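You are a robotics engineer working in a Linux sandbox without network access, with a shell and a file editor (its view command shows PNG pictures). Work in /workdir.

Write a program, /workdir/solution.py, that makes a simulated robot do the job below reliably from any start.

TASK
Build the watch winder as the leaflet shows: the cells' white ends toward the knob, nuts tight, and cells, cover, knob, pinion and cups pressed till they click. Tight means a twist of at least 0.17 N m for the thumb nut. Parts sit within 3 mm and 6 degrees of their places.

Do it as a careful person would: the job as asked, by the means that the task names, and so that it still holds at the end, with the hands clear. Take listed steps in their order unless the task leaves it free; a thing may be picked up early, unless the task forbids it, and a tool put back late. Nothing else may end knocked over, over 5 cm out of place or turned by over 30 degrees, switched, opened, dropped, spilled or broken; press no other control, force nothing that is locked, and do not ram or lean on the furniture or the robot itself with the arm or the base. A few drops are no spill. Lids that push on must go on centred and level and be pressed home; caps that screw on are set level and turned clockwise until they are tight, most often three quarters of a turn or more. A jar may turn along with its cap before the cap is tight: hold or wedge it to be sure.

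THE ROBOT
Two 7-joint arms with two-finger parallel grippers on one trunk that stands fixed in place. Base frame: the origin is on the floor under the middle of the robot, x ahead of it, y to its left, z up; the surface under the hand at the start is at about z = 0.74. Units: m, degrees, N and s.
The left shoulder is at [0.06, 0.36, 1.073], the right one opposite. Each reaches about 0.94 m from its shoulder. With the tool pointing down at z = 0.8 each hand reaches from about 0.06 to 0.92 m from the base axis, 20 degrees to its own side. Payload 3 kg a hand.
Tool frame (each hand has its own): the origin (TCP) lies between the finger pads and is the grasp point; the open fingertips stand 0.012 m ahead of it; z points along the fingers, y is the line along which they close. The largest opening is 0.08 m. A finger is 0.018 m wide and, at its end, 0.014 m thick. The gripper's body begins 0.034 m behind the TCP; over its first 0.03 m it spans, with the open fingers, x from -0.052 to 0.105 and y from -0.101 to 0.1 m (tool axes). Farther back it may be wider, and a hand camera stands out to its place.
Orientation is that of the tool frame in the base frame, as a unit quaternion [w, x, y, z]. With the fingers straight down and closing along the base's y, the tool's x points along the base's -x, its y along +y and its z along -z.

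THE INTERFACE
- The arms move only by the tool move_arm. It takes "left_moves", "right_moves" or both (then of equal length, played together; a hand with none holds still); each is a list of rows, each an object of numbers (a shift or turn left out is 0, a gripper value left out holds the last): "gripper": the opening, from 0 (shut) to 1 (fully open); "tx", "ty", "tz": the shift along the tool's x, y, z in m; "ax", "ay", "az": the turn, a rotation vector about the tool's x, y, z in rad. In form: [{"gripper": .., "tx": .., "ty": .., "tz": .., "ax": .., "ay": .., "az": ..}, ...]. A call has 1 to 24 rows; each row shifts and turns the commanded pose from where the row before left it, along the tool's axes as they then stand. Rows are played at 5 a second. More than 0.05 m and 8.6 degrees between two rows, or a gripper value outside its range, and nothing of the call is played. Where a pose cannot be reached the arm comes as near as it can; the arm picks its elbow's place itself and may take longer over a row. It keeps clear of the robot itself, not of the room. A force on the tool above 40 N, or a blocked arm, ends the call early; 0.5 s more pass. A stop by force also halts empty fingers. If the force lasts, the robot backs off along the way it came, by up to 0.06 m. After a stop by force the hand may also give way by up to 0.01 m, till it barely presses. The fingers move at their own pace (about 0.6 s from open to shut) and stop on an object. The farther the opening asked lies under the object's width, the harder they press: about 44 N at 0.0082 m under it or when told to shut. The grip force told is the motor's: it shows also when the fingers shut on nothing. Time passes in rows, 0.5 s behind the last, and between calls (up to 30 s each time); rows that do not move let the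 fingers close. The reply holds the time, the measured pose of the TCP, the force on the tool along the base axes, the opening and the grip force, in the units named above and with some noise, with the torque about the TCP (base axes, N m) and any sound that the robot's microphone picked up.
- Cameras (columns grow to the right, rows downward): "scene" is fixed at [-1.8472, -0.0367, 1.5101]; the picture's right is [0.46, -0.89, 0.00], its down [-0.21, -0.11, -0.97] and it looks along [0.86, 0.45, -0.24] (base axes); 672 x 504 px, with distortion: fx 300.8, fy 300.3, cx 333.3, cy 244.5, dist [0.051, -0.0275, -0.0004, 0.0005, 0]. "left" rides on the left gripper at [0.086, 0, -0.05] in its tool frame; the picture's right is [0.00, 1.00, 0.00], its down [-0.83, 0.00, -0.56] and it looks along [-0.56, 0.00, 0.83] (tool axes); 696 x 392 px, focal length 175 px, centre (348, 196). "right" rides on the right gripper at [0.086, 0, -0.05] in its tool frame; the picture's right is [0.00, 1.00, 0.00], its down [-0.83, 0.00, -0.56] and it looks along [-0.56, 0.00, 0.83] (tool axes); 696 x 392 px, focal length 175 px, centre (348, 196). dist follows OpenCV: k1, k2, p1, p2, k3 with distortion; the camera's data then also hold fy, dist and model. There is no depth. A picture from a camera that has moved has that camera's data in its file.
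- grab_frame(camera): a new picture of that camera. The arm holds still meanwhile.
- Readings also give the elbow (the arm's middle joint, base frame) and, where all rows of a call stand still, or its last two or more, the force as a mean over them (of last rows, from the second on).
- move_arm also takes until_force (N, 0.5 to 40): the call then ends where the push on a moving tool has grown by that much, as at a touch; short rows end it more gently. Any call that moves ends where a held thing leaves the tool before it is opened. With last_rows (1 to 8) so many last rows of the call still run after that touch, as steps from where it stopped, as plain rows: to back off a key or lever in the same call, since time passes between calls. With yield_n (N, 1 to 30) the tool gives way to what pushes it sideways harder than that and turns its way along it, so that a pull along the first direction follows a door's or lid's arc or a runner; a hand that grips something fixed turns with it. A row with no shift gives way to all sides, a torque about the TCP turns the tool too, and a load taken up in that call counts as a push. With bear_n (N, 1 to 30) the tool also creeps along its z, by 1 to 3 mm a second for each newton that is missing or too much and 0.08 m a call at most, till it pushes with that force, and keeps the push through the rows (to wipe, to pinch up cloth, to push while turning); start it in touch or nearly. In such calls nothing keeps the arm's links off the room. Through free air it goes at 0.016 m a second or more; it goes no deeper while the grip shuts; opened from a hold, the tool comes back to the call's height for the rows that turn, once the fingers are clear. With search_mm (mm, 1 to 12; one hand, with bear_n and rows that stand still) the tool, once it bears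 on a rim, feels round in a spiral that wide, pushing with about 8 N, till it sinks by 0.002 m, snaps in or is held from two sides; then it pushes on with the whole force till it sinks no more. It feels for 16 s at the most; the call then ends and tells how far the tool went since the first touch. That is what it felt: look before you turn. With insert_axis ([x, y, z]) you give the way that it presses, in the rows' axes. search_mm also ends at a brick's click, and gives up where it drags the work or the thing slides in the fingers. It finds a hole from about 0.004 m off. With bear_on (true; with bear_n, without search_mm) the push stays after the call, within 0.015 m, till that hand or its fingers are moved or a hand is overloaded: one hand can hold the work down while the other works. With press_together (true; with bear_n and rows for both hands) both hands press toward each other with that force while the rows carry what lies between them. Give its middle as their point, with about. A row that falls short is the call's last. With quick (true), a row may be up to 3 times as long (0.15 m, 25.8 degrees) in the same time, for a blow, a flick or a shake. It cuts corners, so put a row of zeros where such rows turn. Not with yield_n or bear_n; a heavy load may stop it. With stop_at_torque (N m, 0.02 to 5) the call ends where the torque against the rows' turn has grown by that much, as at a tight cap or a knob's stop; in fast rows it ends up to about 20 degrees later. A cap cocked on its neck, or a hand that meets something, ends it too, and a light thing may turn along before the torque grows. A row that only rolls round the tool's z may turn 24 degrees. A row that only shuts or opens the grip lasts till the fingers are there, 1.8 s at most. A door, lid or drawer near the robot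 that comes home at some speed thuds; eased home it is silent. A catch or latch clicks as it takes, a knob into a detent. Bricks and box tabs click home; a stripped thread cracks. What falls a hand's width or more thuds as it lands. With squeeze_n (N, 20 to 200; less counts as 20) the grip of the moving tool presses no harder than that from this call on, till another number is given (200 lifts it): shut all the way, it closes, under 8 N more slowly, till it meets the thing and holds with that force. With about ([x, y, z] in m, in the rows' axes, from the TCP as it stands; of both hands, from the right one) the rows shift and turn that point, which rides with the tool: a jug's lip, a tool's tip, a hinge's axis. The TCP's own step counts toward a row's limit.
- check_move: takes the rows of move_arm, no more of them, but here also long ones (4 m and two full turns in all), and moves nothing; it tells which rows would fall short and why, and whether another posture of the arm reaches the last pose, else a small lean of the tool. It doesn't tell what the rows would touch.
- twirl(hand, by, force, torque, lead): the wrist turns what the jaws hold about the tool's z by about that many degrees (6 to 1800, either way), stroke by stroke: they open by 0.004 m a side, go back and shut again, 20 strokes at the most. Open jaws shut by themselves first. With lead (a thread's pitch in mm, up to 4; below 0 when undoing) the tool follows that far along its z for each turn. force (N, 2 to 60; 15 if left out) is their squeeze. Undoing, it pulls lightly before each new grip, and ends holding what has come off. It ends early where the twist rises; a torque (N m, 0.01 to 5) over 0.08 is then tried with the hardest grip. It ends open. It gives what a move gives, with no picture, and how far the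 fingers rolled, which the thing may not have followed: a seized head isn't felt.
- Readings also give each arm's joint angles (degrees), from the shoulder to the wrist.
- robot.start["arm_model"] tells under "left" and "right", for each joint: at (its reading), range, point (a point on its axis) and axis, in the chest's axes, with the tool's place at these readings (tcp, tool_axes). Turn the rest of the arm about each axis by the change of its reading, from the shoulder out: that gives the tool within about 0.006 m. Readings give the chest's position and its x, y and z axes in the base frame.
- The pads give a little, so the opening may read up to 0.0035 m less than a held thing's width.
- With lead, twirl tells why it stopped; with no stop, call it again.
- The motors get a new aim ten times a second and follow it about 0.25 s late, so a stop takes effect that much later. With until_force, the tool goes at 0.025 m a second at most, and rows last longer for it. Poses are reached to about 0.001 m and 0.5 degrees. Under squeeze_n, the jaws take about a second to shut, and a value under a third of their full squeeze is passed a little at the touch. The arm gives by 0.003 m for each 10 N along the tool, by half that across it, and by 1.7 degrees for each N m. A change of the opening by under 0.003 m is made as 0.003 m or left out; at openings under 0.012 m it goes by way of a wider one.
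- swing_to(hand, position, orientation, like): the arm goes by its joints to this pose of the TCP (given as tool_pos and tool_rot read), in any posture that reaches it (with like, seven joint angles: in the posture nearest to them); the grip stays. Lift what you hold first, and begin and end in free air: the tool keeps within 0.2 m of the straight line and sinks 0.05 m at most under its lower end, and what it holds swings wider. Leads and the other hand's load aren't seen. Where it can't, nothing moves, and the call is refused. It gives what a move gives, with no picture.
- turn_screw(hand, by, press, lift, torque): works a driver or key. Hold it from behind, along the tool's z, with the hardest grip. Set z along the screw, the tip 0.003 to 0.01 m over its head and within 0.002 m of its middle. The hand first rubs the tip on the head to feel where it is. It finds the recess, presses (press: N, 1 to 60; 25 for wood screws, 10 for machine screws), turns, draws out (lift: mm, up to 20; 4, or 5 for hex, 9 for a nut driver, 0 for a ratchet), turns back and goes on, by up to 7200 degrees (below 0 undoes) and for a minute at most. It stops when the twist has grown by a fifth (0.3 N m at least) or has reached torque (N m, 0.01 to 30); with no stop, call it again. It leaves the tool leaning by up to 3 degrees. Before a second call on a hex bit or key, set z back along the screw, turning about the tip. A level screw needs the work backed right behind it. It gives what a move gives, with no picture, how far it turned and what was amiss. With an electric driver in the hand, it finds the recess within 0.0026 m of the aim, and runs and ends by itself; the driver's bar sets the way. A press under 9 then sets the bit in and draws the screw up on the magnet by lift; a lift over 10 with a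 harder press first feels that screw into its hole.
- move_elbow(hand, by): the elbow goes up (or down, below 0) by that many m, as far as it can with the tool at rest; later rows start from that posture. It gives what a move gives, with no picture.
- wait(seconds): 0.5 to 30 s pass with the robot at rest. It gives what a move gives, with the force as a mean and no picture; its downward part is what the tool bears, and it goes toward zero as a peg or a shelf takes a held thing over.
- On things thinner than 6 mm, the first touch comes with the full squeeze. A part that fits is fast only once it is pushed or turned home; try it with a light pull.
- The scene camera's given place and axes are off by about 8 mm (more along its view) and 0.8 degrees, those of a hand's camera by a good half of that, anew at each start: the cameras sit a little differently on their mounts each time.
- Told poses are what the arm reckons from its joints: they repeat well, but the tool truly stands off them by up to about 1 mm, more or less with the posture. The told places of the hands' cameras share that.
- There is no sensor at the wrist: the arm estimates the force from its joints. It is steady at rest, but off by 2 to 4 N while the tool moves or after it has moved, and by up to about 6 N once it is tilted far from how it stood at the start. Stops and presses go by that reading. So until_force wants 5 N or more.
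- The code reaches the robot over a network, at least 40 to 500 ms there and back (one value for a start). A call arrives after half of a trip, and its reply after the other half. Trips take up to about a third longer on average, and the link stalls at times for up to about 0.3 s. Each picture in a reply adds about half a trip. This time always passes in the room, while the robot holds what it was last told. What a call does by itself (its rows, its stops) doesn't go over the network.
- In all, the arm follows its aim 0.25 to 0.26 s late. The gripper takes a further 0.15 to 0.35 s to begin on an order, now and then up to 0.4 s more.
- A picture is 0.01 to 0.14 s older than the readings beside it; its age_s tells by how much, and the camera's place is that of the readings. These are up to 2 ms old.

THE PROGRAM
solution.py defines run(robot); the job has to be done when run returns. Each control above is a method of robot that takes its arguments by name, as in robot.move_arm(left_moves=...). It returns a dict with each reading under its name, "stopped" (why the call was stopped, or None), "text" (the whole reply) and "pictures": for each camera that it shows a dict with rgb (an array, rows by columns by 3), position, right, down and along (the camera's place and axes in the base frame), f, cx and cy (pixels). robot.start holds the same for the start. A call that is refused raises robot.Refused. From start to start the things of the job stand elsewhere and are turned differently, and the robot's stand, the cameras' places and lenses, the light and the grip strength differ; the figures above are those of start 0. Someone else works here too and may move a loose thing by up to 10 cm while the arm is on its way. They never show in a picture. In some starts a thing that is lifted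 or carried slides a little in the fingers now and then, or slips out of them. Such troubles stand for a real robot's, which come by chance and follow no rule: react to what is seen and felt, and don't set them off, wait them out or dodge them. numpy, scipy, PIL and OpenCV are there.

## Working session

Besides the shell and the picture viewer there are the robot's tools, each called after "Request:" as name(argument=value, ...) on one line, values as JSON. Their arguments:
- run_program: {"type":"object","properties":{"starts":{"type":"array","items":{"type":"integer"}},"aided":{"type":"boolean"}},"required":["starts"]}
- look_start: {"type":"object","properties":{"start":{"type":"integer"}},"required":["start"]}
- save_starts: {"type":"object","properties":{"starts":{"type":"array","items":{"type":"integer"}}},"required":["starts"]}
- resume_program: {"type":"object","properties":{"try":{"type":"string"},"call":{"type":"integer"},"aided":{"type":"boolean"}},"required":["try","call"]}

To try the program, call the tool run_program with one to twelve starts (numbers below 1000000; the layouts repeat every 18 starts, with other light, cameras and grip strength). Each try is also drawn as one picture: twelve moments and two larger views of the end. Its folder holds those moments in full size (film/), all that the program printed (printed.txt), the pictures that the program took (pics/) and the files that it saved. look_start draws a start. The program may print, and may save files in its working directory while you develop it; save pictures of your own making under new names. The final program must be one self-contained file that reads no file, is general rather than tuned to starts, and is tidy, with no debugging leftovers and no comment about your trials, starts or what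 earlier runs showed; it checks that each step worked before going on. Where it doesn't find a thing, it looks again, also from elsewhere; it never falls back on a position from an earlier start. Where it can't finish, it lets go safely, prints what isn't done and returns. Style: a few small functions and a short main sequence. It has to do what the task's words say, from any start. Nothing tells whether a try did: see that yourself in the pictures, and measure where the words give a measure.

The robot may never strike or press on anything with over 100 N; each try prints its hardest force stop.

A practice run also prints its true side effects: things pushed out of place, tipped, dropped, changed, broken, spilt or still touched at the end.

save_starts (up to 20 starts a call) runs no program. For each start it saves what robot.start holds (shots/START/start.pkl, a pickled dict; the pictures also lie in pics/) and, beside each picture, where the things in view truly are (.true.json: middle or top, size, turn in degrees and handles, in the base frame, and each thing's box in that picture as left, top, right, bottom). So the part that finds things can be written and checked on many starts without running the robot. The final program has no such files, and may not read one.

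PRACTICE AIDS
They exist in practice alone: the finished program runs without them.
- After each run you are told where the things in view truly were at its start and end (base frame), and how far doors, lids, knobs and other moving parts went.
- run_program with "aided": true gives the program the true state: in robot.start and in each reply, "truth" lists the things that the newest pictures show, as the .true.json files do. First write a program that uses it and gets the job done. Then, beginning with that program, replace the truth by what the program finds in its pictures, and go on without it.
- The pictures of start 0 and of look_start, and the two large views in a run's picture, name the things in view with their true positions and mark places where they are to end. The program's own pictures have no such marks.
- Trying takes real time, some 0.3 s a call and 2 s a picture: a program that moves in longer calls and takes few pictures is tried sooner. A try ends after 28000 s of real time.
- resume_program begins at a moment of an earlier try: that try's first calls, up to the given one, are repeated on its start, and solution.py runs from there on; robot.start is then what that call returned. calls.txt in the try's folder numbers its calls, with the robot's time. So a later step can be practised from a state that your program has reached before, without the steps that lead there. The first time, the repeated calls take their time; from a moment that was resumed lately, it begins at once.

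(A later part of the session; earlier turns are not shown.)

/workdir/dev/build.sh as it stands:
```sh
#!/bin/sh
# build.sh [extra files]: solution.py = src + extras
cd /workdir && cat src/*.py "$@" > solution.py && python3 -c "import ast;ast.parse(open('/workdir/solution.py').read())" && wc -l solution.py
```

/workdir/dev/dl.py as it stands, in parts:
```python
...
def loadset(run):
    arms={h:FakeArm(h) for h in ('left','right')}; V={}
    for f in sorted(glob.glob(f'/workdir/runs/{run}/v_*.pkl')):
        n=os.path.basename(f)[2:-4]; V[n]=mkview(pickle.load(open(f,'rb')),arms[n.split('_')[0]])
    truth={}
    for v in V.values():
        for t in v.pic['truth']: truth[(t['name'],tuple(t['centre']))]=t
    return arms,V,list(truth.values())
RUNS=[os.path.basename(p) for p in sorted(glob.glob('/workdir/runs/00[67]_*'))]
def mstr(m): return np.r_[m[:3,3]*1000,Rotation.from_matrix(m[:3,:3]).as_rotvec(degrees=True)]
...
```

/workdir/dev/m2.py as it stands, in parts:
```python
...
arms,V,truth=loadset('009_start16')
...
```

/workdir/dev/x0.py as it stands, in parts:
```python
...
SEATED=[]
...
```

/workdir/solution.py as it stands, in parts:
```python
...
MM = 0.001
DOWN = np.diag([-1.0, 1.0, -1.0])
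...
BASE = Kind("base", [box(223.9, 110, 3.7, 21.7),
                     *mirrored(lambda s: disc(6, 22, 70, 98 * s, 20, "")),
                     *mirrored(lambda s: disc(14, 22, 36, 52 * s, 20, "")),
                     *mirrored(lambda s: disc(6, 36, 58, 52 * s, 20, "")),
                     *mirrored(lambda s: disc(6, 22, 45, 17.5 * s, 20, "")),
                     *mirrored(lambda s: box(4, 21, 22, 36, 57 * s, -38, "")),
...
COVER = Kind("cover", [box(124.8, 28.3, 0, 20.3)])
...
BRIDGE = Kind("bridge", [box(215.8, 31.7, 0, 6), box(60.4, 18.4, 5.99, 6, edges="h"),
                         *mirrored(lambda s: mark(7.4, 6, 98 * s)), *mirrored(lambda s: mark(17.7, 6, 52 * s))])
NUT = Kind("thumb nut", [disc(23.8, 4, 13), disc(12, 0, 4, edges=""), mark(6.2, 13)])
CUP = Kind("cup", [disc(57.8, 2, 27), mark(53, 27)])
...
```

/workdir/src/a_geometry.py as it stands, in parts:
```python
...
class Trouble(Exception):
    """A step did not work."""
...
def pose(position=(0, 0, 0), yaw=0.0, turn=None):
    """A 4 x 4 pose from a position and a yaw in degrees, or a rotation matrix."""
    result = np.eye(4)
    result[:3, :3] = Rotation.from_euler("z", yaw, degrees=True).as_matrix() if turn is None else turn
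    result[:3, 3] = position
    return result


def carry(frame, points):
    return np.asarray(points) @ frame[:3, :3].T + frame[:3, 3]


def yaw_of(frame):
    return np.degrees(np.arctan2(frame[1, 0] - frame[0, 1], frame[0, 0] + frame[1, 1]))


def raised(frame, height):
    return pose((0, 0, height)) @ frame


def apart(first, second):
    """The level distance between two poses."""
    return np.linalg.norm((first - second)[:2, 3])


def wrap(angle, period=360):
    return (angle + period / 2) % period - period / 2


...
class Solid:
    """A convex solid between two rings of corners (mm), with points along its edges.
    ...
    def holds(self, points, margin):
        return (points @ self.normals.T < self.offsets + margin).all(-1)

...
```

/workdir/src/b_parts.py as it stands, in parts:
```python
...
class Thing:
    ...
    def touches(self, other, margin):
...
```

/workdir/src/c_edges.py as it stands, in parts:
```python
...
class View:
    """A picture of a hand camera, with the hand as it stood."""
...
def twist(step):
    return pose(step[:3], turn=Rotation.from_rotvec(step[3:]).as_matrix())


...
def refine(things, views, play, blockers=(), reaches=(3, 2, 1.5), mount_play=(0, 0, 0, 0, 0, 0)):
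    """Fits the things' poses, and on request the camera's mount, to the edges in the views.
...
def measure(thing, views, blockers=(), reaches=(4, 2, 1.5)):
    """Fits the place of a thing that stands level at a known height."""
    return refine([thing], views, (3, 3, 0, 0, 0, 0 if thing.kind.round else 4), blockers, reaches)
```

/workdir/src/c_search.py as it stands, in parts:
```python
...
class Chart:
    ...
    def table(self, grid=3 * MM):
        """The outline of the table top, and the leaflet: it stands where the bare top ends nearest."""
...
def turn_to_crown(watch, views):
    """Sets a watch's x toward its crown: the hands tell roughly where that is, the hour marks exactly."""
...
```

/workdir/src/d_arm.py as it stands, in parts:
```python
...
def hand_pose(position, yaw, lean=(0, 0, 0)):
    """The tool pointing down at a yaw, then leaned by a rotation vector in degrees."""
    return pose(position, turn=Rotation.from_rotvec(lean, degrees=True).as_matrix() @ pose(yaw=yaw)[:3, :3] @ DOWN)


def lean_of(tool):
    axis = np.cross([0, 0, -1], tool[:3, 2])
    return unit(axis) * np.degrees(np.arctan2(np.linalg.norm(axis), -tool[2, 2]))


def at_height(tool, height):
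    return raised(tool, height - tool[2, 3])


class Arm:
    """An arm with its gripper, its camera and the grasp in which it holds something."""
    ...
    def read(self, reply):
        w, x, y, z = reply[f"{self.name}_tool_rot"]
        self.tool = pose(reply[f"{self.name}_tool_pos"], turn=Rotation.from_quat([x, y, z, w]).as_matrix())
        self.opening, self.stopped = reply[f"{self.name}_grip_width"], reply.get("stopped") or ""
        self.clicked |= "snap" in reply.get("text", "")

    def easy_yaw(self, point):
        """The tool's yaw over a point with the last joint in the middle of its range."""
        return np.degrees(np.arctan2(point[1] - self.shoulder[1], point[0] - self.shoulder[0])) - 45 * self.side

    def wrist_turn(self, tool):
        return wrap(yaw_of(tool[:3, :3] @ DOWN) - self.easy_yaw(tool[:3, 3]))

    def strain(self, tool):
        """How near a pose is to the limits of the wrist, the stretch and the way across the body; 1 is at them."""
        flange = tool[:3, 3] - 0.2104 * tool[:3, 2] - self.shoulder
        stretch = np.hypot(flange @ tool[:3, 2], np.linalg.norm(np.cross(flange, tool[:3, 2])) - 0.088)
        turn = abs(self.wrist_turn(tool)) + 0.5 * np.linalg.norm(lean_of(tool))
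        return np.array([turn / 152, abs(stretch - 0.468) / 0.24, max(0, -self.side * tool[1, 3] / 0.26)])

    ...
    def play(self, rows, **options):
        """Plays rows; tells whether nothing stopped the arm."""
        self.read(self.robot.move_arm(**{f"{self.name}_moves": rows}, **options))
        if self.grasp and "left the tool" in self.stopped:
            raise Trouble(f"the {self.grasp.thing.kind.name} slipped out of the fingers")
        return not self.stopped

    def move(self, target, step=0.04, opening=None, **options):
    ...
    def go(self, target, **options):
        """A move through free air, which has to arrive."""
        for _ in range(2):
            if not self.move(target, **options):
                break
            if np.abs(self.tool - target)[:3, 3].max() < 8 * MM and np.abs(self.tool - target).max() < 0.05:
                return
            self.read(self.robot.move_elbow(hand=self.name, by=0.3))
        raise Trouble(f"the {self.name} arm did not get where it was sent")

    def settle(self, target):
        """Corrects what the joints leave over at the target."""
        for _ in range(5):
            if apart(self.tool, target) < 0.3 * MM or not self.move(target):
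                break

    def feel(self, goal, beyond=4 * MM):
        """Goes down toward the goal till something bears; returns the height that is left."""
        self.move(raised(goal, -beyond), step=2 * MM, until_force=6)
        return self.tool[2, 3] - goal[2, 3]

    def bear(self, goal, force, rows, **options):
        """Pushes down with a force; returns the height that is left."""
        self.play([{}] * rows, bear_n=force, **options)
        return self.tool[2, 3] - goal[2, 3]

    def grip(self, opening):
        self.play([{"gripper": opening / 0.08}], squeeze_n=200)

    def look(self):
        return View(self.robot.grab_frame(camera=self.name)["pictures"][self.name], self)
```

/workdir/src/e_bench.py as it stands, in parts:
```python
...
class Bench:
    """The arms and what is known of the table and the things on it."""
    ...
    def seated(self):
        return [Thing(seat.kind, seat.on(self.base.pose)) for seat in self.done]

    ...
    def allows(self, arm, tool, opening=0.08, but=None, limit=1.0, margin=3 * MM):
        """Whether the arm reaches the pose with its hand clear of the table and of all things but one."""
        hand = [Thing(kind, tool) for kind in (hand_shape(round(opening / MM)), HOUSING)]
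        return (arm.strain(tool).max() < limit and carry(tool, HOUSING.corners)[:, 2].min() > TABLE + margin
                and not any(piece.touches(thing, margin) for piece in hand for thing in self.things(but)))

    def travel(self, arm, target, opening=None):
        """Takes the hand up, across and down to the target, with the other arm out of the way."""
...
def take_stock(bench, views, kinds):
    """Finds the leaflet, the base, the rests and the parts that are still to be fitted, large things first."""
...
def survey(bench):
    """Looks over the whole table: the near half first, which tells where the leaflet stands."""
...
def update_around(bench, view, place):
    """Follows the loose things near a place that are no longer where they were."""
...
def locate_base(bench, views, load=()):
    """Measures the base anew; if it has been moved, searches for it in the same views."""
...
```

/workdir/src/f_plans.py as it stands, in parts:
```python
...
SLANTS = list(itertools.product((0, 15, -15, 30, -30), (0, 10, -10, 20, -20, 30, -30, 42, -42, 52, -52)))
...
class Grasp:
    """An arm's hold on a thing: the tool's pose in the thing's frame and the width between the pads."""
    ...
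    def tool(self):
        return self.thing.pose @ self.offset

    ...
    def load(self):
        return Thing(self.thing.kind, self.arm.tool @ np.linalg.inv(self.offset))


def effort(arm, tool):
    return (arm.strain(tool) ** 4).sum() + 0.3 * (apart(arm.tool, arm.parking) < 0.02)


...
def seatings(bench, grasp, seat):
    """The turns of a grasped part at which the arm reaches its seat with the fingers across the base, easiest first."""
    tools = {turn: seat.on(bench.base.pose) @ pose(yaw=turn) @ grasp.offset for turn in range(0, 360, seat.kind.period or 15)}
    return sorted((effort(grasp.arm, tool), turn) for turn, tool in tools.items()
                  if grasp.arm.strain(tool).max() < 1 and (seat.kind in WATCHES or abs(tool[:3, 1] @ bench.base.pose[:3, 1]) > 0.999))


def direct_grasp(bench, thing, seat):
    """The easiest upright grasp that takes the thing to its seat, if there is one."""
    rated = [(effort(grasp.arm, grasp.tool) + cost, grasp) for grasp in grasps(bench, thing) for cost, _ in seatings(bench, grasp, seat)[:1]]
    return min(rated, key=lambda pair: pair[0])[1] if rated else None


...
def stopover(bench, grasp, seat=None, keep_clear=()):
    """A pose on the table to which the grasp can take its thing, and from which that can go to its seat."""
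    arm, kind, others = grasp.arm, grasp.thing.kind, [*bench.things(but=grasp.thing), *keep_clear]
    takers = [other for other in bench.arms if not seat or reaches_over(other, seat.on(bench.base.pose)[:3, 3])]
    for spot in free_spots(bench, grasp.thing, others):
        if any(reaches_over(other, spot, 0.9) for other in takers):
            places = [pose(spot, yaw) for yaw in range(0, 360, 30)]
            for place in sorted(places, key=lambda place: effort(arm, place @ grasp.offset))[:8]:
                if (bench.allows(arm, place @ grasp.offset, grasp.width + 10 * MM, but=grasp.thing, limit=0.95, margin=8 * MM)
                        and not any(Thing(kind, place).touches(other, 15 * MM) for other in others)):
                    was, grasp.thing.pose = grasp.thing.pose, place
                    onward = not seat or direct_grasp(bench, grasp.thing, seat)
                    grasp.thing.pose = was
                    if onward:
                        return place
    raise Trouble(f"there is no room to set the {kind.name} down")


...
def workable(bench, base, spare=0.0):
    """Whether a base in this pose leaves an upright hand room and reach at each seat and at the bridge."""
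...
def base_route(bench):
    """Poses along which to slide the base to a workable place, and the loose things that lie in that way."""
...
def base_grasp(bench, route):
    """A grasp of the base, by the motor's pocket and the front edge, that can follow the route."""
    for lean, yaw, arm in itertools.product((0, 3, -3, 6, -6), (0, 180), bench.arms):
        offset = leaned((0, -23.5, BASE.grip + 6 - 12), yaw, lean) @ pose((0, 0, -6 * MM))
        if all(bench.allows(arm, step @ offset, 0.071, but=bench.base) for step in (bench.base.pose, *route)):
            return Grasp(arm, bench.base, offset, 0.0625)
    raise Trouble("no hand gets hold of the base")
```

```bash
cd /workdir; python3 - <<'EOF'
def sub(f,a,b):
    s=open(f).read(); assert s.count(a)==1,(f,a,s.count(a)); open(f,'w').write(s.replace(a,b))
sub('src/d_arm.py','''        self.opening, self.stopped = reply[f"{self.name}_grip_width"], reply.get("stopped") or ""
        self.clicked |= "snap" in reply.get("text", "")
''','''        self.opening, self.text = reply[f"{self.name}_grip_width"], reply.get("text", "")
        self.clicked |= "snap" in self.text

    def call(self, control, **arguments):
        """Runs one of the robot's controls; tells whether nothing stopped the arm."""
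        try:
            reply = control(**arguments)
        except self.robot.Refused as refusal:
            raise Trouble(f"the robot refused: {refusal}") from refusal
        self.read(reply)
        if self.grasp and "left the tool" in self.text:
            name, self.grasp = self.grasp.thing.kind.name, None
            raise Trouble(f"the {name} slipped out of the fingers")
        return not reply["stopped"]
''')
sub('src/d_arm.py','''        """Plays rows; tells whether nothing stopped the arm."""
        self.read(self.robot.move_arm(**{f"{self.name}_moves": rows}, **options))
        if self.grasp and "left the tool" in self.stopped:
            raise Trouble(f"the {self.grasp.thing.kind.name} slipped out of the fingers")
        return not self.stopped
''','''        return self.call(self.robot.move_arm, **{f"{self.name}_moves": rows}, **options)
''')
sub('src/d_arm.py','self.read(self.robot.move_elbow(hand=self.name, by=0.3))','self.call(self.robot.move_elbow, hand=self.name, by=0.3)')
sub('src/d_arm.py','''            if apart(self.tool, target) < 0.3 * MM or not self.move(target):
''','''            error = abs(self.tool - target)
            if (error[:3, 3] < (0.25 * MM, 0.25 * MM, 0.7 * MM)).all() and error.max() < 0.003 or not self.move(target):
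''')
sub('src/d_arm.py','''    def grip(self, opening):
        self.play([{"gripper": opening / 0.08}], squeeze_n=200)
''','''    def grip(self, opening):
        self.play([{"gripper": opening / 0.08}], squeeze_n=200)

    def lift(self, height=0.03):
        self.move(raised(self.tool, height), step=10 * MM)

    def let_go(self):
        self.grasp = None
        self.grip(min(self.opening + 7 * MM, 0.08))
        self.lift()
''')
EOF
cat > src/g_steps.py <<'EOF'


# ---------------------------------------------------------------- taking and setting down

def unmoved(before, after):
    return apart(before, after) < 6 * MM and abs(before - after).max() < 0.1


def approach(bench, grasp):
    """Looks at a thing twice on the way down to it; tells whether it lies as the grasp was chosen for."""
    arm, thing, chosen = grasp.arm, grasp.thing, grasp.tool
    for height in (TRAVEL, chosen[2, 3] + 55 * MM):
        bench.travel(arm, at_height(grasp.tool, height), opening=grasp.width + 10 * MM)
        view = arm.look()
        update_around(bench, view, thing.place)
        if not unmoved(chosen, grasp.tool):
            return False
    if measure(thing, [view], bench.things(but=thing)) < 0.45:
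        bench.loose.remove(thing)
        raise Trouble(f"the {thing.kind.name} is not where it was")
    if thing.kind in WATCHES:
        turn_to_crown(thing, [view])
    return unmoved(chosen, grasp.tool) and bench.allows(arm, grasp.tool, grasp.width + 10 * MM, but=thing, limit=1.03, margin=0)


def pick(bench, grasp):
    """Takes a thing up; tells whether it was there to be taken in that grasp."""
    arm, thing = grasp.arm, grasp.thing
    if not approach(bench, grasp):
        return False
    bench.loose.remove(thing)
    arm.go(raised(grasp.tool, thing.kind.height + (18 - thing.kind.grip) * MM))
    arm.move(grasp.tool, step=5 * MM, until_force=8)
    if arm.tool[2, 3] > grasp.tool[2, 3] + 2.5 * MM:
        raise Trouble(f"the fingers met something at the {thing.kind.name}")
    arm.settle(grasp.tool)
    arm.grip(0)
    if not min(map(thing.kind.width, np.eye(3)[:2])) - 4.5 * MM < arm.opening < grasp.width + 2.5 * MM:
        arm.let_go()
        raise Trouble(f"the fingers did not close on the {thing.kind.name}")
    held = np.linalg.inv(grasp.offset)
    held[:3, 3] = carry(np.linalg.inv(arm.tool), thing.place) * (1, 0, 1)
    grasp.offset, arm.grasp = np.linalg.inv(held), grasp
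    arm.lift(0.02)
    return True


def set_down(bench, grasp, place):
    arm, thing, goal = grasp.arm, grasp.thing, place @ grasp.offset
    bench.travel(arm, at_height(goal, TRAVEL))
    update_around(bench, arm.look(), place[:3, 3])
    if any(Thing(thing.kind, place).touches(other, 5 * MM) for other in bench.things()):
        raise Trouble(f"the place for the {thing.kind.name} is taken")
    arm.go(raised(goal, 15 * MM))
    arm.feel(goal)
    arm.let_go()
    thing.pose = place
    bench.loose.append(thing)


def shift(bench, thing, seat=None, keep_clear=()):
    """Moves a thing to a free place on the table; if no hand gets at it, its nearest neighbour goes first."""
    nearest = sorted(bench.loose, key=lambda other: apart(other.pose, thing.pose))
    for other in nearest[:3]:
        for grasp in itertools.islice(grasps(bench, other, SLANTS), 4):
            place = stopover(bench, grasp, seat, keep_clear) if other is thing else stopover(bench, grasp, None, [other, *keep_clear])
            if place is not None:
                if pick(bench, grasp):
                    set_down(bench, grasp, place)
                return
    raise Trouble(f"no hand can bring the {thing.kind.name} nearer")


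def take(bench, seat):
    """Takes up a part in a grasp that brings it to its seat, by way of other places if need be."""
    for _ in range(8):
        if not any(thing.kind is seat.kind for thing in bench.loose):
            survey(bench)
        parts = [thing for thing in bench.loose if thing.kind is seat.kind]
        if not parts:
            raise Trouble(f"the {seat.kind.name} is not to be seen")
        grasp = direct_grasp(bench, parts, seat)
        if not grasp:
            shift(bench, min(parts, key=lambda part: apart(part.pose, seat.on(bench.base.pose))), seat)
        elif pick(bench, grasp):
            return grasp
    raise Trouble(f"the {seat.kind.name} could not be taken up")


def drag_base(bench, route):
    """Slides the base along the route by its motor pocket and its front edge."""
    grasp = base_grasp(bench, route)
    arm = grasp.arm
    for height in (TRAVEL, TABLE + 0.07):
        bench.travel(arm, at_height(grasp.tool, height), opening=grasp.width + 8.5 * MM)
        if locate_base(bench, [arm.look()]) > 10 * MM:
            return
    arm.settle(raised(grasp.tool, 35 * MM))
    if arm.feel(grasp.tool, 0) > 4 * MM and arm.bear(grasp.tool, 8, 6, search_mm=3) > 4 * MM:
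        raise Trouble("the finger did not find the motor's pocket")
    arm.move(at_height(arm.tool, grasp.tool[2, 3]))
    arm.grip(0)
    for step in route:
        if not arm.move(step @ grasp.offset, step=8 * MM):
            break
    bench.base.pose = at_height(pose(grasp.load.place, yaw_of(grasp.load.pose)), TABLE)
    arm.let_go()
    bench.travel(arm, at_height(arm.tool, TRAVEL))
    locate_base(bench, [arm.look()])


def bring_base_in_reach(bench):
    for _ in range(8):
        if workable(bench, bench.base.pose):
            return
        route, in_way = base_route(bench)
        if in_way:
            shift(bench, in_way[0], keep_clear=[Thing(BASE, step) for step in route])
        else:
            drag_base(bench, route)
    raise Trouble("the base is still out of reach")


# ---------------------------------------------------------------- fitting

def aim(bench, grasp, seat):
    """Brings a held part down over its seat, measuring the base on the way; returns the part's pose in the seat."""
    arm = grasp.arm
    for _ in range(3):
        turns = seatings(bench, grasp, seat)
        if not turns:
            break
        home = Thing(seat.kind, seat.on(bench.base.pose) @ pose(yaw=turns[0][1]))
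        bench.travel(arm, at_height(home.pose @ grasp.offset, TRAVEL))
        views = [arm.look()]
        if locate_base(bench, views, [grasp.load]) < 6 * MM:
            arm.go(raised(seat.on(bench.base.pose) @ pose(yaw=turns[0][1]) @ grasp.offset, (seat.guide + 12) * MM))
            view = arm.look()
            check_hold(grasp, view)
            if locate_base(bench, [view], [grasp.load]) < 6 * MM:
                return seat.on(bench.base.pose) @ pose(yaw=turns[0][1])
    raise Trouble(f"the {seat.kind.name} does not get to its seat")


def check_hold(grasp, view):
    pass


def insert(arm, seat, goal):
    """Feels a held part onto its guide and pushes it down; a nut is left on top of its thread."""
    rim, arm.clicked = (seat.guide - 3) * MM, False
    arm.settle(raised(goal, (seat.guide + 3) * MM))
    height = arm.feel(goal)
    if height > rim:
        height = arm.bear(goal, 8, 6, search_mm=3)
    if height < rim and seat.kind is not NUT and (seat.click or height > 1.5 * MM):
        height = arm.bear(goal, 28, 16)
    if height > (rim if seat.click or seat.kind is NUT else 2.5 * MM):
        raise Trouble(f"the {seat.kind.name} does not go in")


def press_home(arm, seat, goal):
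    """Presses a part with the shut fingertips till it clicks."""
    top = at_height(goal, TABLE + (seat.click + 12) * MM)
    arm.grip(0)
    arm.settle(raised(top, 12 * MM))
    arm.feel(top)
    height = arm.bear(top, 30, 20)
    arm.lift()
    if not arm.clicked and height > 1 * MM:
        raise Trouble(f"the {seat.kind.name} does not click")


def screw_down(arm, goal):
    """Spins a nut down in strokes over the wrist's whole range, and tightens it by the twist."""
    roll, rows = 23.9, 11
    start = hand_pose(goal[:3, 3] + (0, 0, 1.5 * MM), arm.easy_yaw(goal[:3, 3]) + roll * rows / 2)
    arm.grasp = None
    for _ in range(8):
        arm.grip(0.03)
        arm.play([{"az": -np.radians(roll)}] * max(1, round((roll * rows / 2 - arm.wrist_turn(arm.tool)) / roll)))
        arm.move(start)
        arm.settle(start)
        arm.play([{"gripper": 0}] + [{"az": np.radians(roll), "tz": roll / 360 * MM}] * rows, squeeze_n=25)
    arm.grip(0.03)
    arm.play([{"az": -np.radians(roll)}] * 5)
    stops = 0
    for _ in range(5):
        arm.settle(hand_pose(start[:3, 3], arm.easy_yaw(goal[:3, 3])))
        arm.call(arm.robot.twirl, hand=arm.name, by=720, force=60, torque=0.25, lead=1)
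        stops += "torque asked" in arm.text
        if stops == 2:
            return
    raise Trouble("the thumb nut does not come tight")


def confirm(bench, arm, seat, home):
    pass


def fit(bench, seat):
    """Takes a part, puts it in its seat and makes it fast."""
    grasp = take(bench, seat)
    arm, home = grasp.arm, aim(bench, grasp, seat)
    goal = home @ grasp.offset
    insert(arm, seat, goal)
    if seat.kind is NUT:
        screw_down(arm, goal)
    arm.let_go()
    if seat.click and not arm.clicked:
        press_home(arm, seat, goal)
    confirm(bench, arm, seat, home)
    bench.done.append(seat)


# ---------------------------------------------------------------- the job

def free_hands(bench):
    """Sets down whatever a hand still holds."""
    for arm in bench.arms:
        if arm.grasp:
            place = stopover(bench, arm.grasp)
            if place is None:
                raise Trouble(f"there is no room to set the {arm.grasp.thing.kind.name} down")
            arm.lift()
            set_down(bench, arm.grasp, place)


def persist(bench, step, *arguments):
    """Runs a step, and again with free hands if it fails."""
    for attempts_left in range(4, -1, -1):
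        try:
            free_hands(bench)
            return step(bench, *arguments)
        except Trouble as trouble:
            if not attempts_left:
                raise
            print(f"Trying again: {trouble}.")


def run(robot):
    bench = Bench(robot)
    try:
        persist(bench, survey)
        persist(bench, bring_base_in_reach)
        for seat in SEATS:
            persist(bench, fit, seat)
        print("The watch winder is built.")
    except Trouble as trouble:
        print(f"Stopped: {trouble}. Not fitted: {', '.join(seat.kind.name for seat in SEATS[len(bench.done):])}.")
    try:
        persist(bench, Bench.park)
    except Trouble as trouble:
        print(f"The arms are not parked: {trouble}.")
EOF
python3 - <<'EOF'
def sub(f,a,b):
    s=open(f).read(); assert s.count(a)==1,(f,a,s.count(a)); open(f,'w').write(s.replace(a,b))
sub('/workdir/src/f_plans.py','''    raise Trouble(f"there is no room to set the {kind.name} down")
''','''    return None
''')
sub('/workdir/src/f_plans.py','''def direct_grasp(bench, thing, seat):
    """The easiest upright grasp that takes the thing to its seat, if there is one."""
    rated = [(effort(grasp.arm, grasp.tool) + cost, grasp) for grasp in grasps(bench, thing) for cost, _ in seatings(bench, grasp, seat)[:1]]
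''','''def direct_grasp(bench, parts, seat):
    """The easiest upright grasp that takes one of the parts to the seat, if there is one."""
    rated = [(effort(grasp.arm, grasp.tool) + cost, grasp)
             for part in parts for grasp in grasps(bench, part) for cost, _ in seatings(bench, grasp, seat)[:1]]
''')
sub('/workdir/src/f_plans.py','direct_grasp(bench, grasp.thing, seat)','direct_grasp(bench, [grasp.thing], seat)')
EOF
cat > dev/log.py <<'EOF'


# ======== development logging
import pickle, re, time, os
np.set_printoptions(precision=2,suppress=True,linewidth=200)
LOG=open('log.txt','w'); T0=time.time(); DEV=dict(n=0,clock=0,truth=[],views=[],bench=None,seen={})
def log(*a): print(*a,file=LOG); LOG.flush()
def pstr(T): return np.r_[T[:3,3]*1000,Rotation.from_matrix(T[:3,:3]).as_euler('xyz',degrees=True)].round(1)
def _extra(t): return ' | '.join(l for l in t.split('\n') if not re.match(r'(left|right|clock|chest)',l)).replace("the force on the tool changed by as much as was asked; the commanded pose now lies on the row's line, as far along as the tool got",'TOUCH')[:400]
_call=Arm.call
def _call2(self,control,**kw):
    def ctl(**kw):
        r=control(**kw); DEV['n']+=1; DEV['clock']=r['clock']; h=self.name; rows=kw.get(h+'_moves')
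        w,x,y,z=r[h+'_tool_rot']; T=pose(r[h+'_tool_pos'],turn=Rotation.from_quat([x,y,z,w]).as_matrix())
        o={k:v for k,v in kw.items() if not k.endswith('_moves') and k!='hand'}
        log(f"    #{DEV['n']} {r['clock']:.1f} {h[0]} {len(rows) if rows else '-'}{o or ''} {(T[:3,3]*1000).round(1)} yaw {yaw_of(T[:3,:3]@DOWN):.1f} lean {np.linalg.norm(lean_of(T)):.1f} j {[round(j) for j in r[h+'_joint angles']]} F {[round(f) for f in r[h+'_contact_force']]} w {r[h+'_grip_width']*1000:.1f} g {r[h+'_grasp_force']} {_extra(r['text'])}")
        return r
    return _call(self,ctl,**kw)
Arm.call=_call2
def _look(self):
    r=self.robot.grab_frame(camera=self.name); DEV['n']+=1; pic=r['pictures'][self.name]; v=View(pic,self); v.n=DEV['n']; v.truth=r.get('truth') or []
    b=DEV['bench']; g=self.grasp
    rec=dict(n=v.n,arm=self.name,pic={k:x for k,x in pic.items() if k!='rgb'},tool=self.tool,opening=self.opening,mount=self.mount,truth=v.truth,held=g and (g.thing.kind.name,g.offset),state=_state(b))
    with open('views.pkl','ab') as f: pickle.dump(rec,f)
    if not DEV.get('saved') is None or True: cv2.imwrite(f'v{v.n}.png',pic['rgb'][:,:,::-1])
    DEV['view']=v; log(f'    #{v.n} look {self.name}'); return v
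Arm.look=_look
def _state(b):
    return dict(done=len(b.done),surveys=b.surveys,mounts=[a.mount.round(7).tolist() for a in b.arms],table=b.table and b.table.corners.round(4).tolist(),
        things=[(t.kind.name,t.pose.round(6).tolist()) for t in (b.leaflet,b.base,*b.rests,*b.loose) if t],
        held=[a.grasp and (a.grasp.thing.kind.name,a.grasp.offset.round(6).tolist(),a.grasp.width) for a in b.arms])
NAMES={'base':'winder base','bridge':'brass bridge','cover':'cell cover','cup':'watch cup','pinion':'red pinion','knob':'speed knob'}
def _true(view,kind,p):
    c=[t for t in view.truth if t['name']==NAMES.get(kind.name,kind.name)]
    if not c: return 'no truth'
    t=min(c,key=lambda t:np.linalg.norm(np.array(t['centre'][:2])-p[:2,3]))
    d=p[:3,:3].T@(np.array([*t['centre'][:2],t['foot_top_z'][0]])-p[:3,3])*1000
    return f"true {d.round(1)} h {(t['foot_top_z'][1]-t['foot_top_z'][0])*1000:.0f} dyaw {wrap(t['yaw']-yaw_of(p),kind.period or 360) if kind.period else 0:.0f} tilt {t['tilt']}"
def _wrap(name,before=None,after=None):
    f=globals()[name]
    def g(*a,**k):
        if before: before(*a,**k)
        try: r=f(*a,**k)
        except Trouble as e: log(f'  !{name}: {e}'); raise
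        if after: after(r,*a,**k)
        return r
    globals()[name]=g
def _fit_before(b,seat):
    log(f"FIT {SEATS.index(seat)} {seat.kind.name} call {DEV['n']} clock {DEV['clock']:.0f} real {time.time()-T0:.0f}")
    with open('states.txt','a') as f: f.write(repr((DEV['n'],_state(b)))+'\n')
_wrap('fit',_fit_before)
_wrap('take_stock',None,lambda r,b,views,kinds: log(' stock',pstr(b.base.pose),len(b.loose),'of',len(SEATS)-len(b.done),' '.join(f'{t.kind.name}{(t.place[:2]*1000).round()}' for t in b.loose)))
_wrap('calibrate',None,lambda r,b,arm,marks: log(' mount',arm.name,pstr(arm.mount)))
_wrap('approach',lambda b,g: log(f' approach {g.thing.kind.name} {g.arm.name} {pstr(g.thing.pose)} lean {np.linalg.norm(lean_of(g.tool)):.0f} strain {g.arm.strain(g.tool)}'),
      lambda r,b,g: log('  there',r,pstr(g.thing.pose),'agree %.2f'%measure(Thing(g.thing.kind,g.thing.pose),[DEV['view']],b.things(but=g.thing),(1.5,)),_true(DEV['view'],g.thing.kind,g.thing.pose)))
_wrap('set_down',lambda b,g,p: log(f' set_down {g.thing.kind.name} {pstr(p)}'))
_wrap('drag_base',lambda b,route: log(' drag',pstr(b.base.pose),pstr(route[-1])))
_wrap('locate_base',None,lambda r,b,views,load=(): log('  base moved %.1f'%(r*1000),pstr(b.base.pose)[[0,1,5]],'agree %.2f'%measure(Thing(BASE,b.base.pose),views,[*b.seated(),*b.loose,*load],(1.5,)),_true(views[-1],BASE,b.base.pose)))
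def _hold(grasp,view):
    t=grasp.load; p=t.pose; a=refine([t],[view],(2,2,2,4,4,0 if t.kind.round else 2),(),(5,3,2,1.5))
    D=np.linalg.inv(view.tool); d=(D[:3,:3]@(t.place-p[:3,3]))*1000; r=D[:3,:3]@Rotation.from_matrix(t.pose[:3,:3]@p[:3,:3].T).as_rotvec(degrees=True)
    log('  hold agree %.2f'%a,d.round(1),r.round(1),_true(view,t.kind,p))
_wrap('check_hold',_hold)
def _seated(r,bench,arm,seat,home):
    v=arm.look(); t=Thing(seat.kind,home); a=refine([t],[v],(1,1,3,2,2,0 if t.kind.round else 2),[bench.base,*bench.seated()])
    if seat.kind in WATCHES: turn_to_crown(t,[v])
    log('  SEATED',seat.kind.name,'click',arm.clicked,'agree %.2f'%a,pstr(np.linalg.inv(home)@t.pose),_true(v,seat.kind,home))
_wrap('confirm',None,_seated)
for _n,_sig in (('feel',0),('bear',0)):
    def _mk(n,f):
        def g(self,goal,*a,**k):
            r=f(self,goal,*a,**k); log(f'  {n}{a}{k or ""} h {r*1000:.1f} off {((self.tool-goal)[:2,3]*1000).round(1)} click {self.clicked}'); return r
        return g
    setattr(Arm,_n,_mk(_n,getattr(Arm,_n)))
_binit=Bench.__init__
def _binit2(self,robot):
    _binit(self,robot); DEV['bench']=self
    if 'STATE' in globals():
        DEV['n'],s=STATE; KD={k.name:k for k in[BASE,LEAFLET,CELL_REST,BRIDGE_REST,*PARTS]}; c=np.array(s['table']); self.table=Solid(c[:4]/MM,c[4:]/MM,edges=''); self.surveys=s['surveys']
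        for a,m,h in zip(self.arms,s['mounts'],s['held']):
            a.mount=np.array(m); a.grasp=h and Grasp(a,Thing(KD[h[0]],np.eye(4)),np.array(h[1]),h[2])
        for n,p in s['things']:
            t=Thing(KD[n],np.array(p))
            if n=='leaflet': self.leaflet=t
            elif n=='base': self.base=t
            elif 'rest' in n: self.rests.append(t)
            else: self.loose.append(t)
        self.done=SEATS[:s['done']]
Bench.__init__=_binit2
if 'STATE' in globals():
    def run(robot):
        bench=Bench(robot)
        for seat in SEATS[len(bench.done):globals().get('UNTIL',99)]: persist(bench,fit,seat)
EOF
cat > dev/t_stock.py <<'EOF'
from cal2 import *
import sys
class B: pass
for run in [r for r in RUNS if len(sys.argv)<2 or r[9:] in sys.argv[1:]]:
    t0=time.time(); arms,V,truth=loadset(run); vs=[v for n,v in V.items() if n.split('_')[1][0]=='s']
    class FR: start={f'{h}_{k}':v for h,s in(('left',1),('right',-1)) for k,v in dict(tool_rot=[0,0,1,0],tool_pos=[0.35,0.55*s,1.05],grip_width=0.08).items()}
    b=Bench(FR()); out=[]
    for h in arms:
        take_stock(b,vs,(BRIDGE,COVER,CUP)); marks=[b.base,*b.loose]; cv=[v for n,v in V.items() if n.startswith(h+'_c')]
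        for reaches in ((10, 6, 4), (6, 3, 2, 1.5)): a=refine(marks, cv, (5, 5, 0, 0, 0, 3), marks, reaches, mount_play=(5, 5, 5, 1, 1, 1))
        out.append(f"{len(marks)} {a:.2f} {mstr(arms[h].mount)-mstr(pickle.load(open('mounts.pkl','rb'))[run,h])}")
    take_stock(b,vs,PARTS)
    bad=[]
    for t in [b.base]+b.loose:
        near=min(truth,key=lambda u:np.linalg.norm(t.place[:2]-u['centre'][:2])); d=np.linalg.norm(t.place[:2]-near['centre'][:2])*1000
        if d>3 or t.kind.name not in near['name']: bad.append((t.kind.name,near['name'],round(d)))
    print(run,out,len(b.loose),bad,round(time.time()-t0))
EOF
cd dev; python3 t_stock.py
```

```text
006_start0 ['5 0.87 [ 0.09 -0.01  0.17  0.01 -0.02 -0.01]', '5 0.81 [ 0.01  0.07  0.22  0.04 -0.    0.02]'] 19 [('cup', 'gold watch', 152), ('thumb nut', 'gold watch', 82), ('knob', 'thumb nut', 79)] 21
006_start1 ['5 0.86 [ 0.06 -0.    0.18  0.01 -0.01  0.  ]', '5 0.91 [-0.04  0.09  0.18  0.03  0.01  0.02]'] 19 [('cup', 'watch cup', 117), ('thumb nut', 'watch cup', 108), ('knob', 'thumb nut', 66)] 18
006_start2 ['5 0.76 [ 0.18 -0.25  0.18 -0.04 -0.03 -0.02]', '5 0.91 [ 0.01  0.02  0.2   0.02 -0.01  0.03]'] 19 [('cup', 'silver watch', 112), ('knob', 'gold watch', 162)] 19
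006_start3 ['5 0.86 [-0.08  0.05  0.21  0.02  0.01  0.01]', '5 0.89 [-0.07  0.05  0.19  0.03  0.01  0.01]'] 19 [('cup', 'thumb nut', 101), ('knob', 'thumb nut', 74)] 26
006_start4 ['5 0.67 [-0.11 -0.06  0.12 -0.01  0.01 -0.02]', '5 0.88 [-0.02  0.07  0.12  0.04 -0.01  0.03]'] 19 [('cup', 'gold watch', 79), ('cup', 'gold watch', 163), ('thumb nut', 'silver watch', 108), ('knob', 'silver watch', 162)] 25
006_start5 ['5 0.88 [ 0.15  0.04  0.19  0.02 -0.03  0.01]', '5 0.84 [-0.09  0.07  0.22  0.03  0.02  0.01]'] 19 [('knob', 'cell', 63)] 23
007_start10 ['5 0.79 [ 0.38 -0.21  0.07 -0.01 -0.08 -0.06]', '5 0.78 [ 0.09  0.42  0.12  0.14 -0.02 -0.04]'] 19 [('cup', 'spacer', 79), ('cup', 'silver watch', 136), ('thumb nut', 'silver watch', 93), ('knob', 'gold watch', 182)] 23
007_start11 ['4 0.86 [ 0.09 -0.05  0.21 -0.01 -0.01 -0.01]', '4 0.78 [-0.03  0.04  0.27  0.03  0.01 -0.01]'] 19 [] 21
007_start13 ['5 0.85 [ 0.1  -0.07  0.2   0.01 -0.02 -0.01]', '5 0.86 [-0.1  -0.15  0.18 -0.02  0.01  0.08]'] 19 [('cup', 'gold watch', 125), ('knob', 'thumb nut', 60)] 18
007_start14 ['5 0.82 [-0.95 -0.99  0.29 -0.16  0.07  0.08]', '5 0.90 [-0.02 -0.22  0.24 -0.   -0.01  0.02]'] 19 [('cup', 'thumb nut', 149), ('cup', 'gold watch', 168), ('thumb nut', 'brass bridge', 203), ('knob', 'thumb nut', 93)] 21
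007_start17 ['5 0.80 [ 0.   -0.07  0.17 -0.    0.01 -0.01]', '5 0.74 [ 0.05  0.14 -0.04 -0.01 -0.02  0.02]'] 19 [('cup', 'silver watch', 173), ('thumb nut', 'thumb nut', 116), ('knob', 'thumb nut', 87)] 24
007_start7 ['5 0.85 [ 0.18 -0.04  0.16  0.03 -0.05 -0.03]', '5 0.83 [ 0.02  0.04  0.18  0.03 -0.01  0.03]'] 19 [('cup', 'gold watch', 111), ('cup', 'silver watch', 94), ('thumb nut', 'silver watch', 145), ('knob', 'brass bridge', 120)] 25
```

```bash
cd /workdir; dev/build.sh dev/log.py && python3 -c "import solution" ; rm -f log.txt; python3 -m pyflakes solution.py 2>/dev/null | head
```

```text
1216 solution.py
```

Request:
run_program(starts=[1,2,5,16], aided=true)

```text
start 1: the program ran to its end; ended at 636 s after 356 calls; force stops 1, the hardest at 48 N; side effects: none; picture: runs/024_start1/film.png
truly, at the start (base frame, m): winder base middle [0.656, -0.024, 0.775], turned -98.0 degrees; motor middle [0.596, 0.284, 0.759], turned -85.0 degrees; small gear middle [0.616, 0.157, 0.747], turned 136.0 degrees; large gear middle [0.81, 0.112, 0.756], turned 15.0 degrees; spacer middle [0.477, 0.098, 0.754], turned 154.0 degrees; small gear middle [0.576, 0.416, 0.747], turned 31.0 degrees; large gear middle [0.512, 0.41, 0.756], turned 129.0 degrees; spacer middle [0.755, 0.121, 0.754], turned -95.0 degrees; brass bridge middle [0.535, -0.03, 0.757], turned -90.0 degrees; gold watch middle [0.807, -0.05, 0.758], turned 118.0 degrees; silver watch middle [0.792, -0.252, 0.758], turned -68.0 degrees; cell middle [0.679, 0.382, 0.747], turned 10.0 degrees; cell middle [0.54, 0.327, 0.747], turned -11.0 degrees; cell cover middle [0.706, 0.22, 0.75], turned -73.0 degrees; red pinion middle [0.649, 0.278, 0.747], turned 163.0 degrees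; thumb nut middle [0.831, -0.122, 0.747], turned -52.0 degrees
truly, at the end (base frame, m): winder base middle [0.656, -0.025, 0.775], turned -98.0 degrees; motor middle [0.596, 0.284, 0.759], turned -85.0 degrees; small gear middle [0.616, 0.157, 0.747], turned 136.0 degrees; large gear middle [0.81, 0.112, 0.756], turned 15.0 degrees; spacer middle [0.477, 0.098, 0.754], turned 154.0 degrees; small gear middle [0.576, 0.416, 0.747], turned 31.0 degrees; large gear middle [0.512, 0.41, 0.756], turned 129.0 degrees; spacer middle [0.755, 0.121, 0.754], turned -95.0 degrees; brass bridge middle [0.535, -0.03, 0.757], turned -90.0 degrees; gold watch middle [0.807, -0.05, 0.758], turned 118.0 degrees; cell middle [0.623, 0.009, 0.772], turned -98.0 degrees; cell middle [0.615, -0.048, 0.772], turned -98.0 degrees; cell cover middle [0.539, 0.028, 0.77], turned -39.0 degrees; red pinion middle [0.649, 0.278, 0.747], turned 163.0 degrees; thumb nut middle [0.831, -0.122, 0.747], turned -52.0 degrees; watch cup middle [0.498, -0.272, 0.754], turned -160.0 degrees
Trying again: the base is not to be seen.
Trying again: the cover does not click.
Trying again: the cover is not to be seen.
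Trying again: the cover is not to be seen.
Trying again: the cover is not to be seen.
Stopped: the cover is not to be seen. Not fitted: cover, motor, pinion, small gear, small gear, large gear, large gear, spacer, spacer, bridge, thumb nut, thumb nut, cup, cup, gold watch, silver watch.

start 2: the program ran to its end; ended at 661 s after 427 calls; force stops 1, the hardest at 40 N; side effects: none; picture: runs/024_start2/film.png
truly, at the start (base frame, m): winder base middle [0.612, -0.042, 0.775], turned -84.0 degrees; motor middle [0.438, 0.026, 0.759], turned -161.0 degrees; small gear middle [0.673, 0.229, 0.747], turned 69.0 degrees; large gear middle [0.758, 0.018, 0.756], turned -153.0 degrees; spacer middle [0.496, 0.406, 0.754], turned 119.0 degrees; small gear middle [0.664, 0.472, 0.747], turned 89.0 degrees; large gear middle [0.448, 0.282, 0.756], turned 53.0 degrees; spacer middle [0.629, 0.338, 0.754], turned -25.0 degrees; brass bridge middle [0.5, -0.075, 0.757], turned -88.0 degrees; gold watch middle [0.664, -0.227, 0.758], turned -22.0 degrees; silver watch middle [0.497, -0.269, 0.758], turned -152.0 degrees; cell middle [0.662, 0.291, 0.747], turned 34.0 degrees; cell middle [0.436, 0.067, 0.747], turned 0.0 degrees; cell cover middle [0.745, 0.234, 0.75], turned 84.0 degrees; red pinion middle [0.584, 0.139, 0.747], turned -163.0 degrees; thumb nut middle [0.593, -0.301, 0.747], turned 145.0 degrees
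truly, at the end (base frame, m): winder base middle [0.612, -0.042, 0.775], turned -85.0 degrees; motor middle [0.438, 0.026, 0.759], turned -161.0 degrees; small gear middle [0.673, 0.229, 0.747], turned 69.0 degrees; large gear middle [0.758, 0.018, 0.756], turned -153.0 degrees; small gear middle [0.664, 0.472, 0.747], turned 89.0 degrees; spacer middle [0.629, 0.338, 0.754], turned -25.0 degrees; brass bridge middle [0.5, -0.075, 0.757], turned -88.0 degrees; gold watch middle [0.664, -0.227, 0.758], turned -22.0 degrees; silver watch middle [0.497, -0.269, 0.758], turned -152.0 degrees; cell cover middle [0.575, -0.047, 0.78], turned 95.0 degrees; red pinion middle [0.584, 0.139, 0.747], turned -163.0 degrees; thumb nut middle [0.593, -0.301, 0.747], turned 145.0 degrees; watch cup middle [0.563, -0.51, 0.754], turned 109.0 degrees; thumb nut middle [0.424, -0.12, 0.747], turned 113.0 degrees; watch cup middle [0.45, -0.37, 0.754], turned 45.0 degrees; speed knob middle [0.583, -0.131, 0.77], turned -123.0 degrees
Trying again: the fingers met something at the cell.
Trying again: the fingers met something at the cell.
Trying again: the fingers met something at the cell.
Trying again: the cover does not click.
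Trying again: the cover is not to be seen.
Trying again: the cover is not to be seen.
Trying again: the cover is not to be seen.
Stopped: the cover is not to be seen. Not fitted: cover, motor, pinion, small gear, small gear, large gear, large gear, spacer, spacer, bridge, thumb nut, thumb nut, cup, cup, gold watch, silver watch.

start 5: the program ran to its end; ended at 1537 s after 957 calls; force stops 0; side effects: none; picture: runs/024_start5/film.png
truly, at the start (base frame, m): winder base middle [0.647, -0.077, 0.775], turned -88.0 degrees; motor middle [0.638, 0.248, 0.759], turned 71.0 degrees; small gear middle [0.776, 0.329, 0.747], turned -106.0 degrees; large gear middle [0.852, 0.325, 0.756], turned 80.0 degrees; spacer middle [0.712, 0.189, 0.754], turned -54.0 degrees; small gear middle [0.694, 0.335, 0.747], turned -126.0 degrees; large gear middle [0.562, 0.42, 0.756], turned -94.0 degrees; spacer middle [0.482, 0.121, 0.754], turned 20.0 degrees; brass bridge middle [0.492, -0.032, 0.757], turned -90.0 degrees; gold watch middle [0.755, -0.515, 0.758], turned -32.0 degrees; silver watch middle [0.785, -0.408, 0.758], turned -35.0 degrees; cell middle [0.769, 0.075, 0.747], turned -45.0 degrees; cell middle [0.807, -0.149, 0.747], turned 47.0 degrees; cell cover middle [0.532, 0.295, 0.75], turned -112.0 degrees; red pinion middle [0.775, -0.068, 0.747], turned 105.0 degrees; thumb nut middle [0.635, -0.307, 0.747], turned -63.0 degrees
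truly, at the end (base frame, m): winder base middle [0.646, -0.079, 0.775], turned -88.0 degrees; motor middle [0.666, -0.078, 0.767], turned 92.0 degrees; small gear middle [0.665, -0.06, 0.783], turned -149.0 degrees; large gear middle [0.664, -0.026, 0.792], turned 38.0 degrees; spacer middle [0.662, 0.02, 0.776], turned -82.0 degrees; small gear middle [0.667, -0.096, 0.783], turned -169.0 degrees; large gear middle [0.668, -0.13, 0.792], turned -136.0 degrees; spacer middle [0.67, -0.176, 0.776], turned 22.0 degrees; brass bridge middle [0.666, -0.078, 0.794], turned -88.0 degrees; gold watch middle [0.663, -0.026, 0.83], turned -87.0 degrees; silver watch middle [0.667, -0.13, 0.83], turned -88.0 degrees; cell cover middle [0.608, -0.08, 0.773], turned -88.0 degrees; red pinion middle [0.666, -0.078, 0.782], turned 138.0 degrees; thumb nut middle [0.669, -0.176, 0.803], turned -31.0 degrees; watch cup middle [0.664, -0.026, 0.813], turned -134.0 degrees; thumb nut middle [0.662, 0.02, 0.803], turned -40.0 degrees
Trying again: the base is not to be seen.
Trying again: the fingers met something at the cell.
The watch winder is built.

start 16: the program crashed; ended at 1028 s after 777 calls; force stops 2, the hardest at 40 N; side effects: none; picture: runs/024_start16/film.png
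truly, at the start (base frame, m): winder base middle [0.51, -0.115, 0.775], turned 92.0 degrees; motor middle [0.608, 0.137, 0.759], turned -22.0 degrees; large gear middle [0.631, 0.353, 0.756], turned -141.0 degrees; spacer middle [0.493, 0.48, 0.754], turned 82.0 degrees; large gear middle [0.625, 0.239, 0.756], turned 171.0 degrees; brass bridge middle [0.374, -0.053, 0.757], turned -74.0 degrees; gold watch middle [0.586, -0.299, 0.758], turned 24.0 degrees; silver watch middle [0.636, -0.096, 0.758], turned -66.0 degrees; cell middle [0.474, 0.386, 0.747], turned -32.0 degrees; cell middle [0.462, 0.166, 0.747], turned 34.0 degrees; cell cover middle [0.506, 0.286, 0.75], turned -97.0 degrees; watch cup middle [0.44, -0.439, 0.754], turned 83.0 degrees; thumb nut middle [0.53, -0.418, 0.747], turned 136.0 degrees; speed knob middle [0.686, -0.361, 0.748], turned -25.0 degrees; leaflet middle [0.805, -0.032, 0.873], turned -93.0 degrees; bridge rest middle [0.374, -0.053, 0.747], turned -74.0 degrees
truly, at the end (base frame, m): winder base middle [0.51, -0.133, 0.775], turned 82.0 degrees; motor middle [0.49, -0.131, 0.767], turned -98.0 degrees; large gear middle [0.497, -0.079, 0.792], turned 165.0 degrees; small gear middle [0.493, -0.113, 0.783], turned 19.0 degrees; large gear middle [0.483, -0.182, 0.792], turned 132.0 degrees; spacer middle [0.477, -0.227, 0.776], turned 58.0 degrees; brass bridge middle [0.49, -0.131, 0.794], turned -98.0 degrees; gold watch middle [0.586, -0.299, 0.758], turned 24.0 degrees; silver watch middle [0.636, -0.096, 0.758], turned -66.0 degrees; cell cover middle [0.548, -0.138, 0.773], turned -98.0 degrees; thumb nut middle [0.477, -0.227, 0.803], turned -11.0 degrees; watch cup middle [0.497, -0.079, 0.813], turned 135.0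 degrees; watch cup middle [0.31, -0.307, 0.754], turned 48.0 degrees; speed knob middle [0.559, -0.053, 0.77], turned 7.0 degrees; leaflet middle [0.805, -0.032, 0.873], turned -93.0 degrees
ath("solution.py")["run"](Robot())
  File "solution.py", line 1116, in run
    persist(bench, fit, seat)
    ~~~~~~~^^^^^^^^^^^^^^^^^^
  File "solution.py", line 1103, in persist
    return step(bench, *arguments)
  File "solution.py", line 1166, in g
    try: r=f(*a,**k)
           ~^^^^^^^^
  File "solution.py", line 1072, in fit
    grasp = take(bench, seat)
  File "solution.py", line 947, in take
    survey(bench)
    ~~~~~~^^^^^^^
  File "solution.py", line 707, in survey
    take_stock(bench, views, PARTS)
    ~~~~~~~~~~^^^^^^^^^^^^^^^^^^^^^
  File "solution.py", line 1166, in g
    try: r=f(*a,**k)
           ~^^^^^^^^
  File "solution.py", line 682, in take_stock
    bench.table, bench.leaflet = Chart(views).table()
                                 ~~~~~~~~~~~~~~~~~~^^
  File "solution.py", line 394, in table
    middle = np.mean(np.percentile(ends[abs(ends[:, 0] - offset - slope * ends[:, 1]) < 2 * grid, 1], (5, 95)))
                     ~~~~~~~~~~~~~^^^^^^^^^^^^^^^^^^^^^^^^^^^^^^^^^^^^^^^^^^^^^^^^^^^^^^^^^^^^^^^^^^^^^^^^^^^^
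    return _quantile_unchecked(
        a, q, axis, out, overwrite_input, method, keepdims, weights)
    return _ureduce(a,
                    func=_quantile_ureduce_func,
    ...<5 lines>...
                    overwrite_input=overwrite_input,
                    method=method)
    r = func(a, **kwargs)
    result = _quantile(arr,
                       quantiles=q,
    ...<2 lines>...
                       out=out,
                       weights=wgt)
    slices_having_nans = np.isnan(arr[-1, ...])
                                  ~~~^^^^^^^^^
IndexError: index -1 is out of bounds for axis 0 with size 0
```

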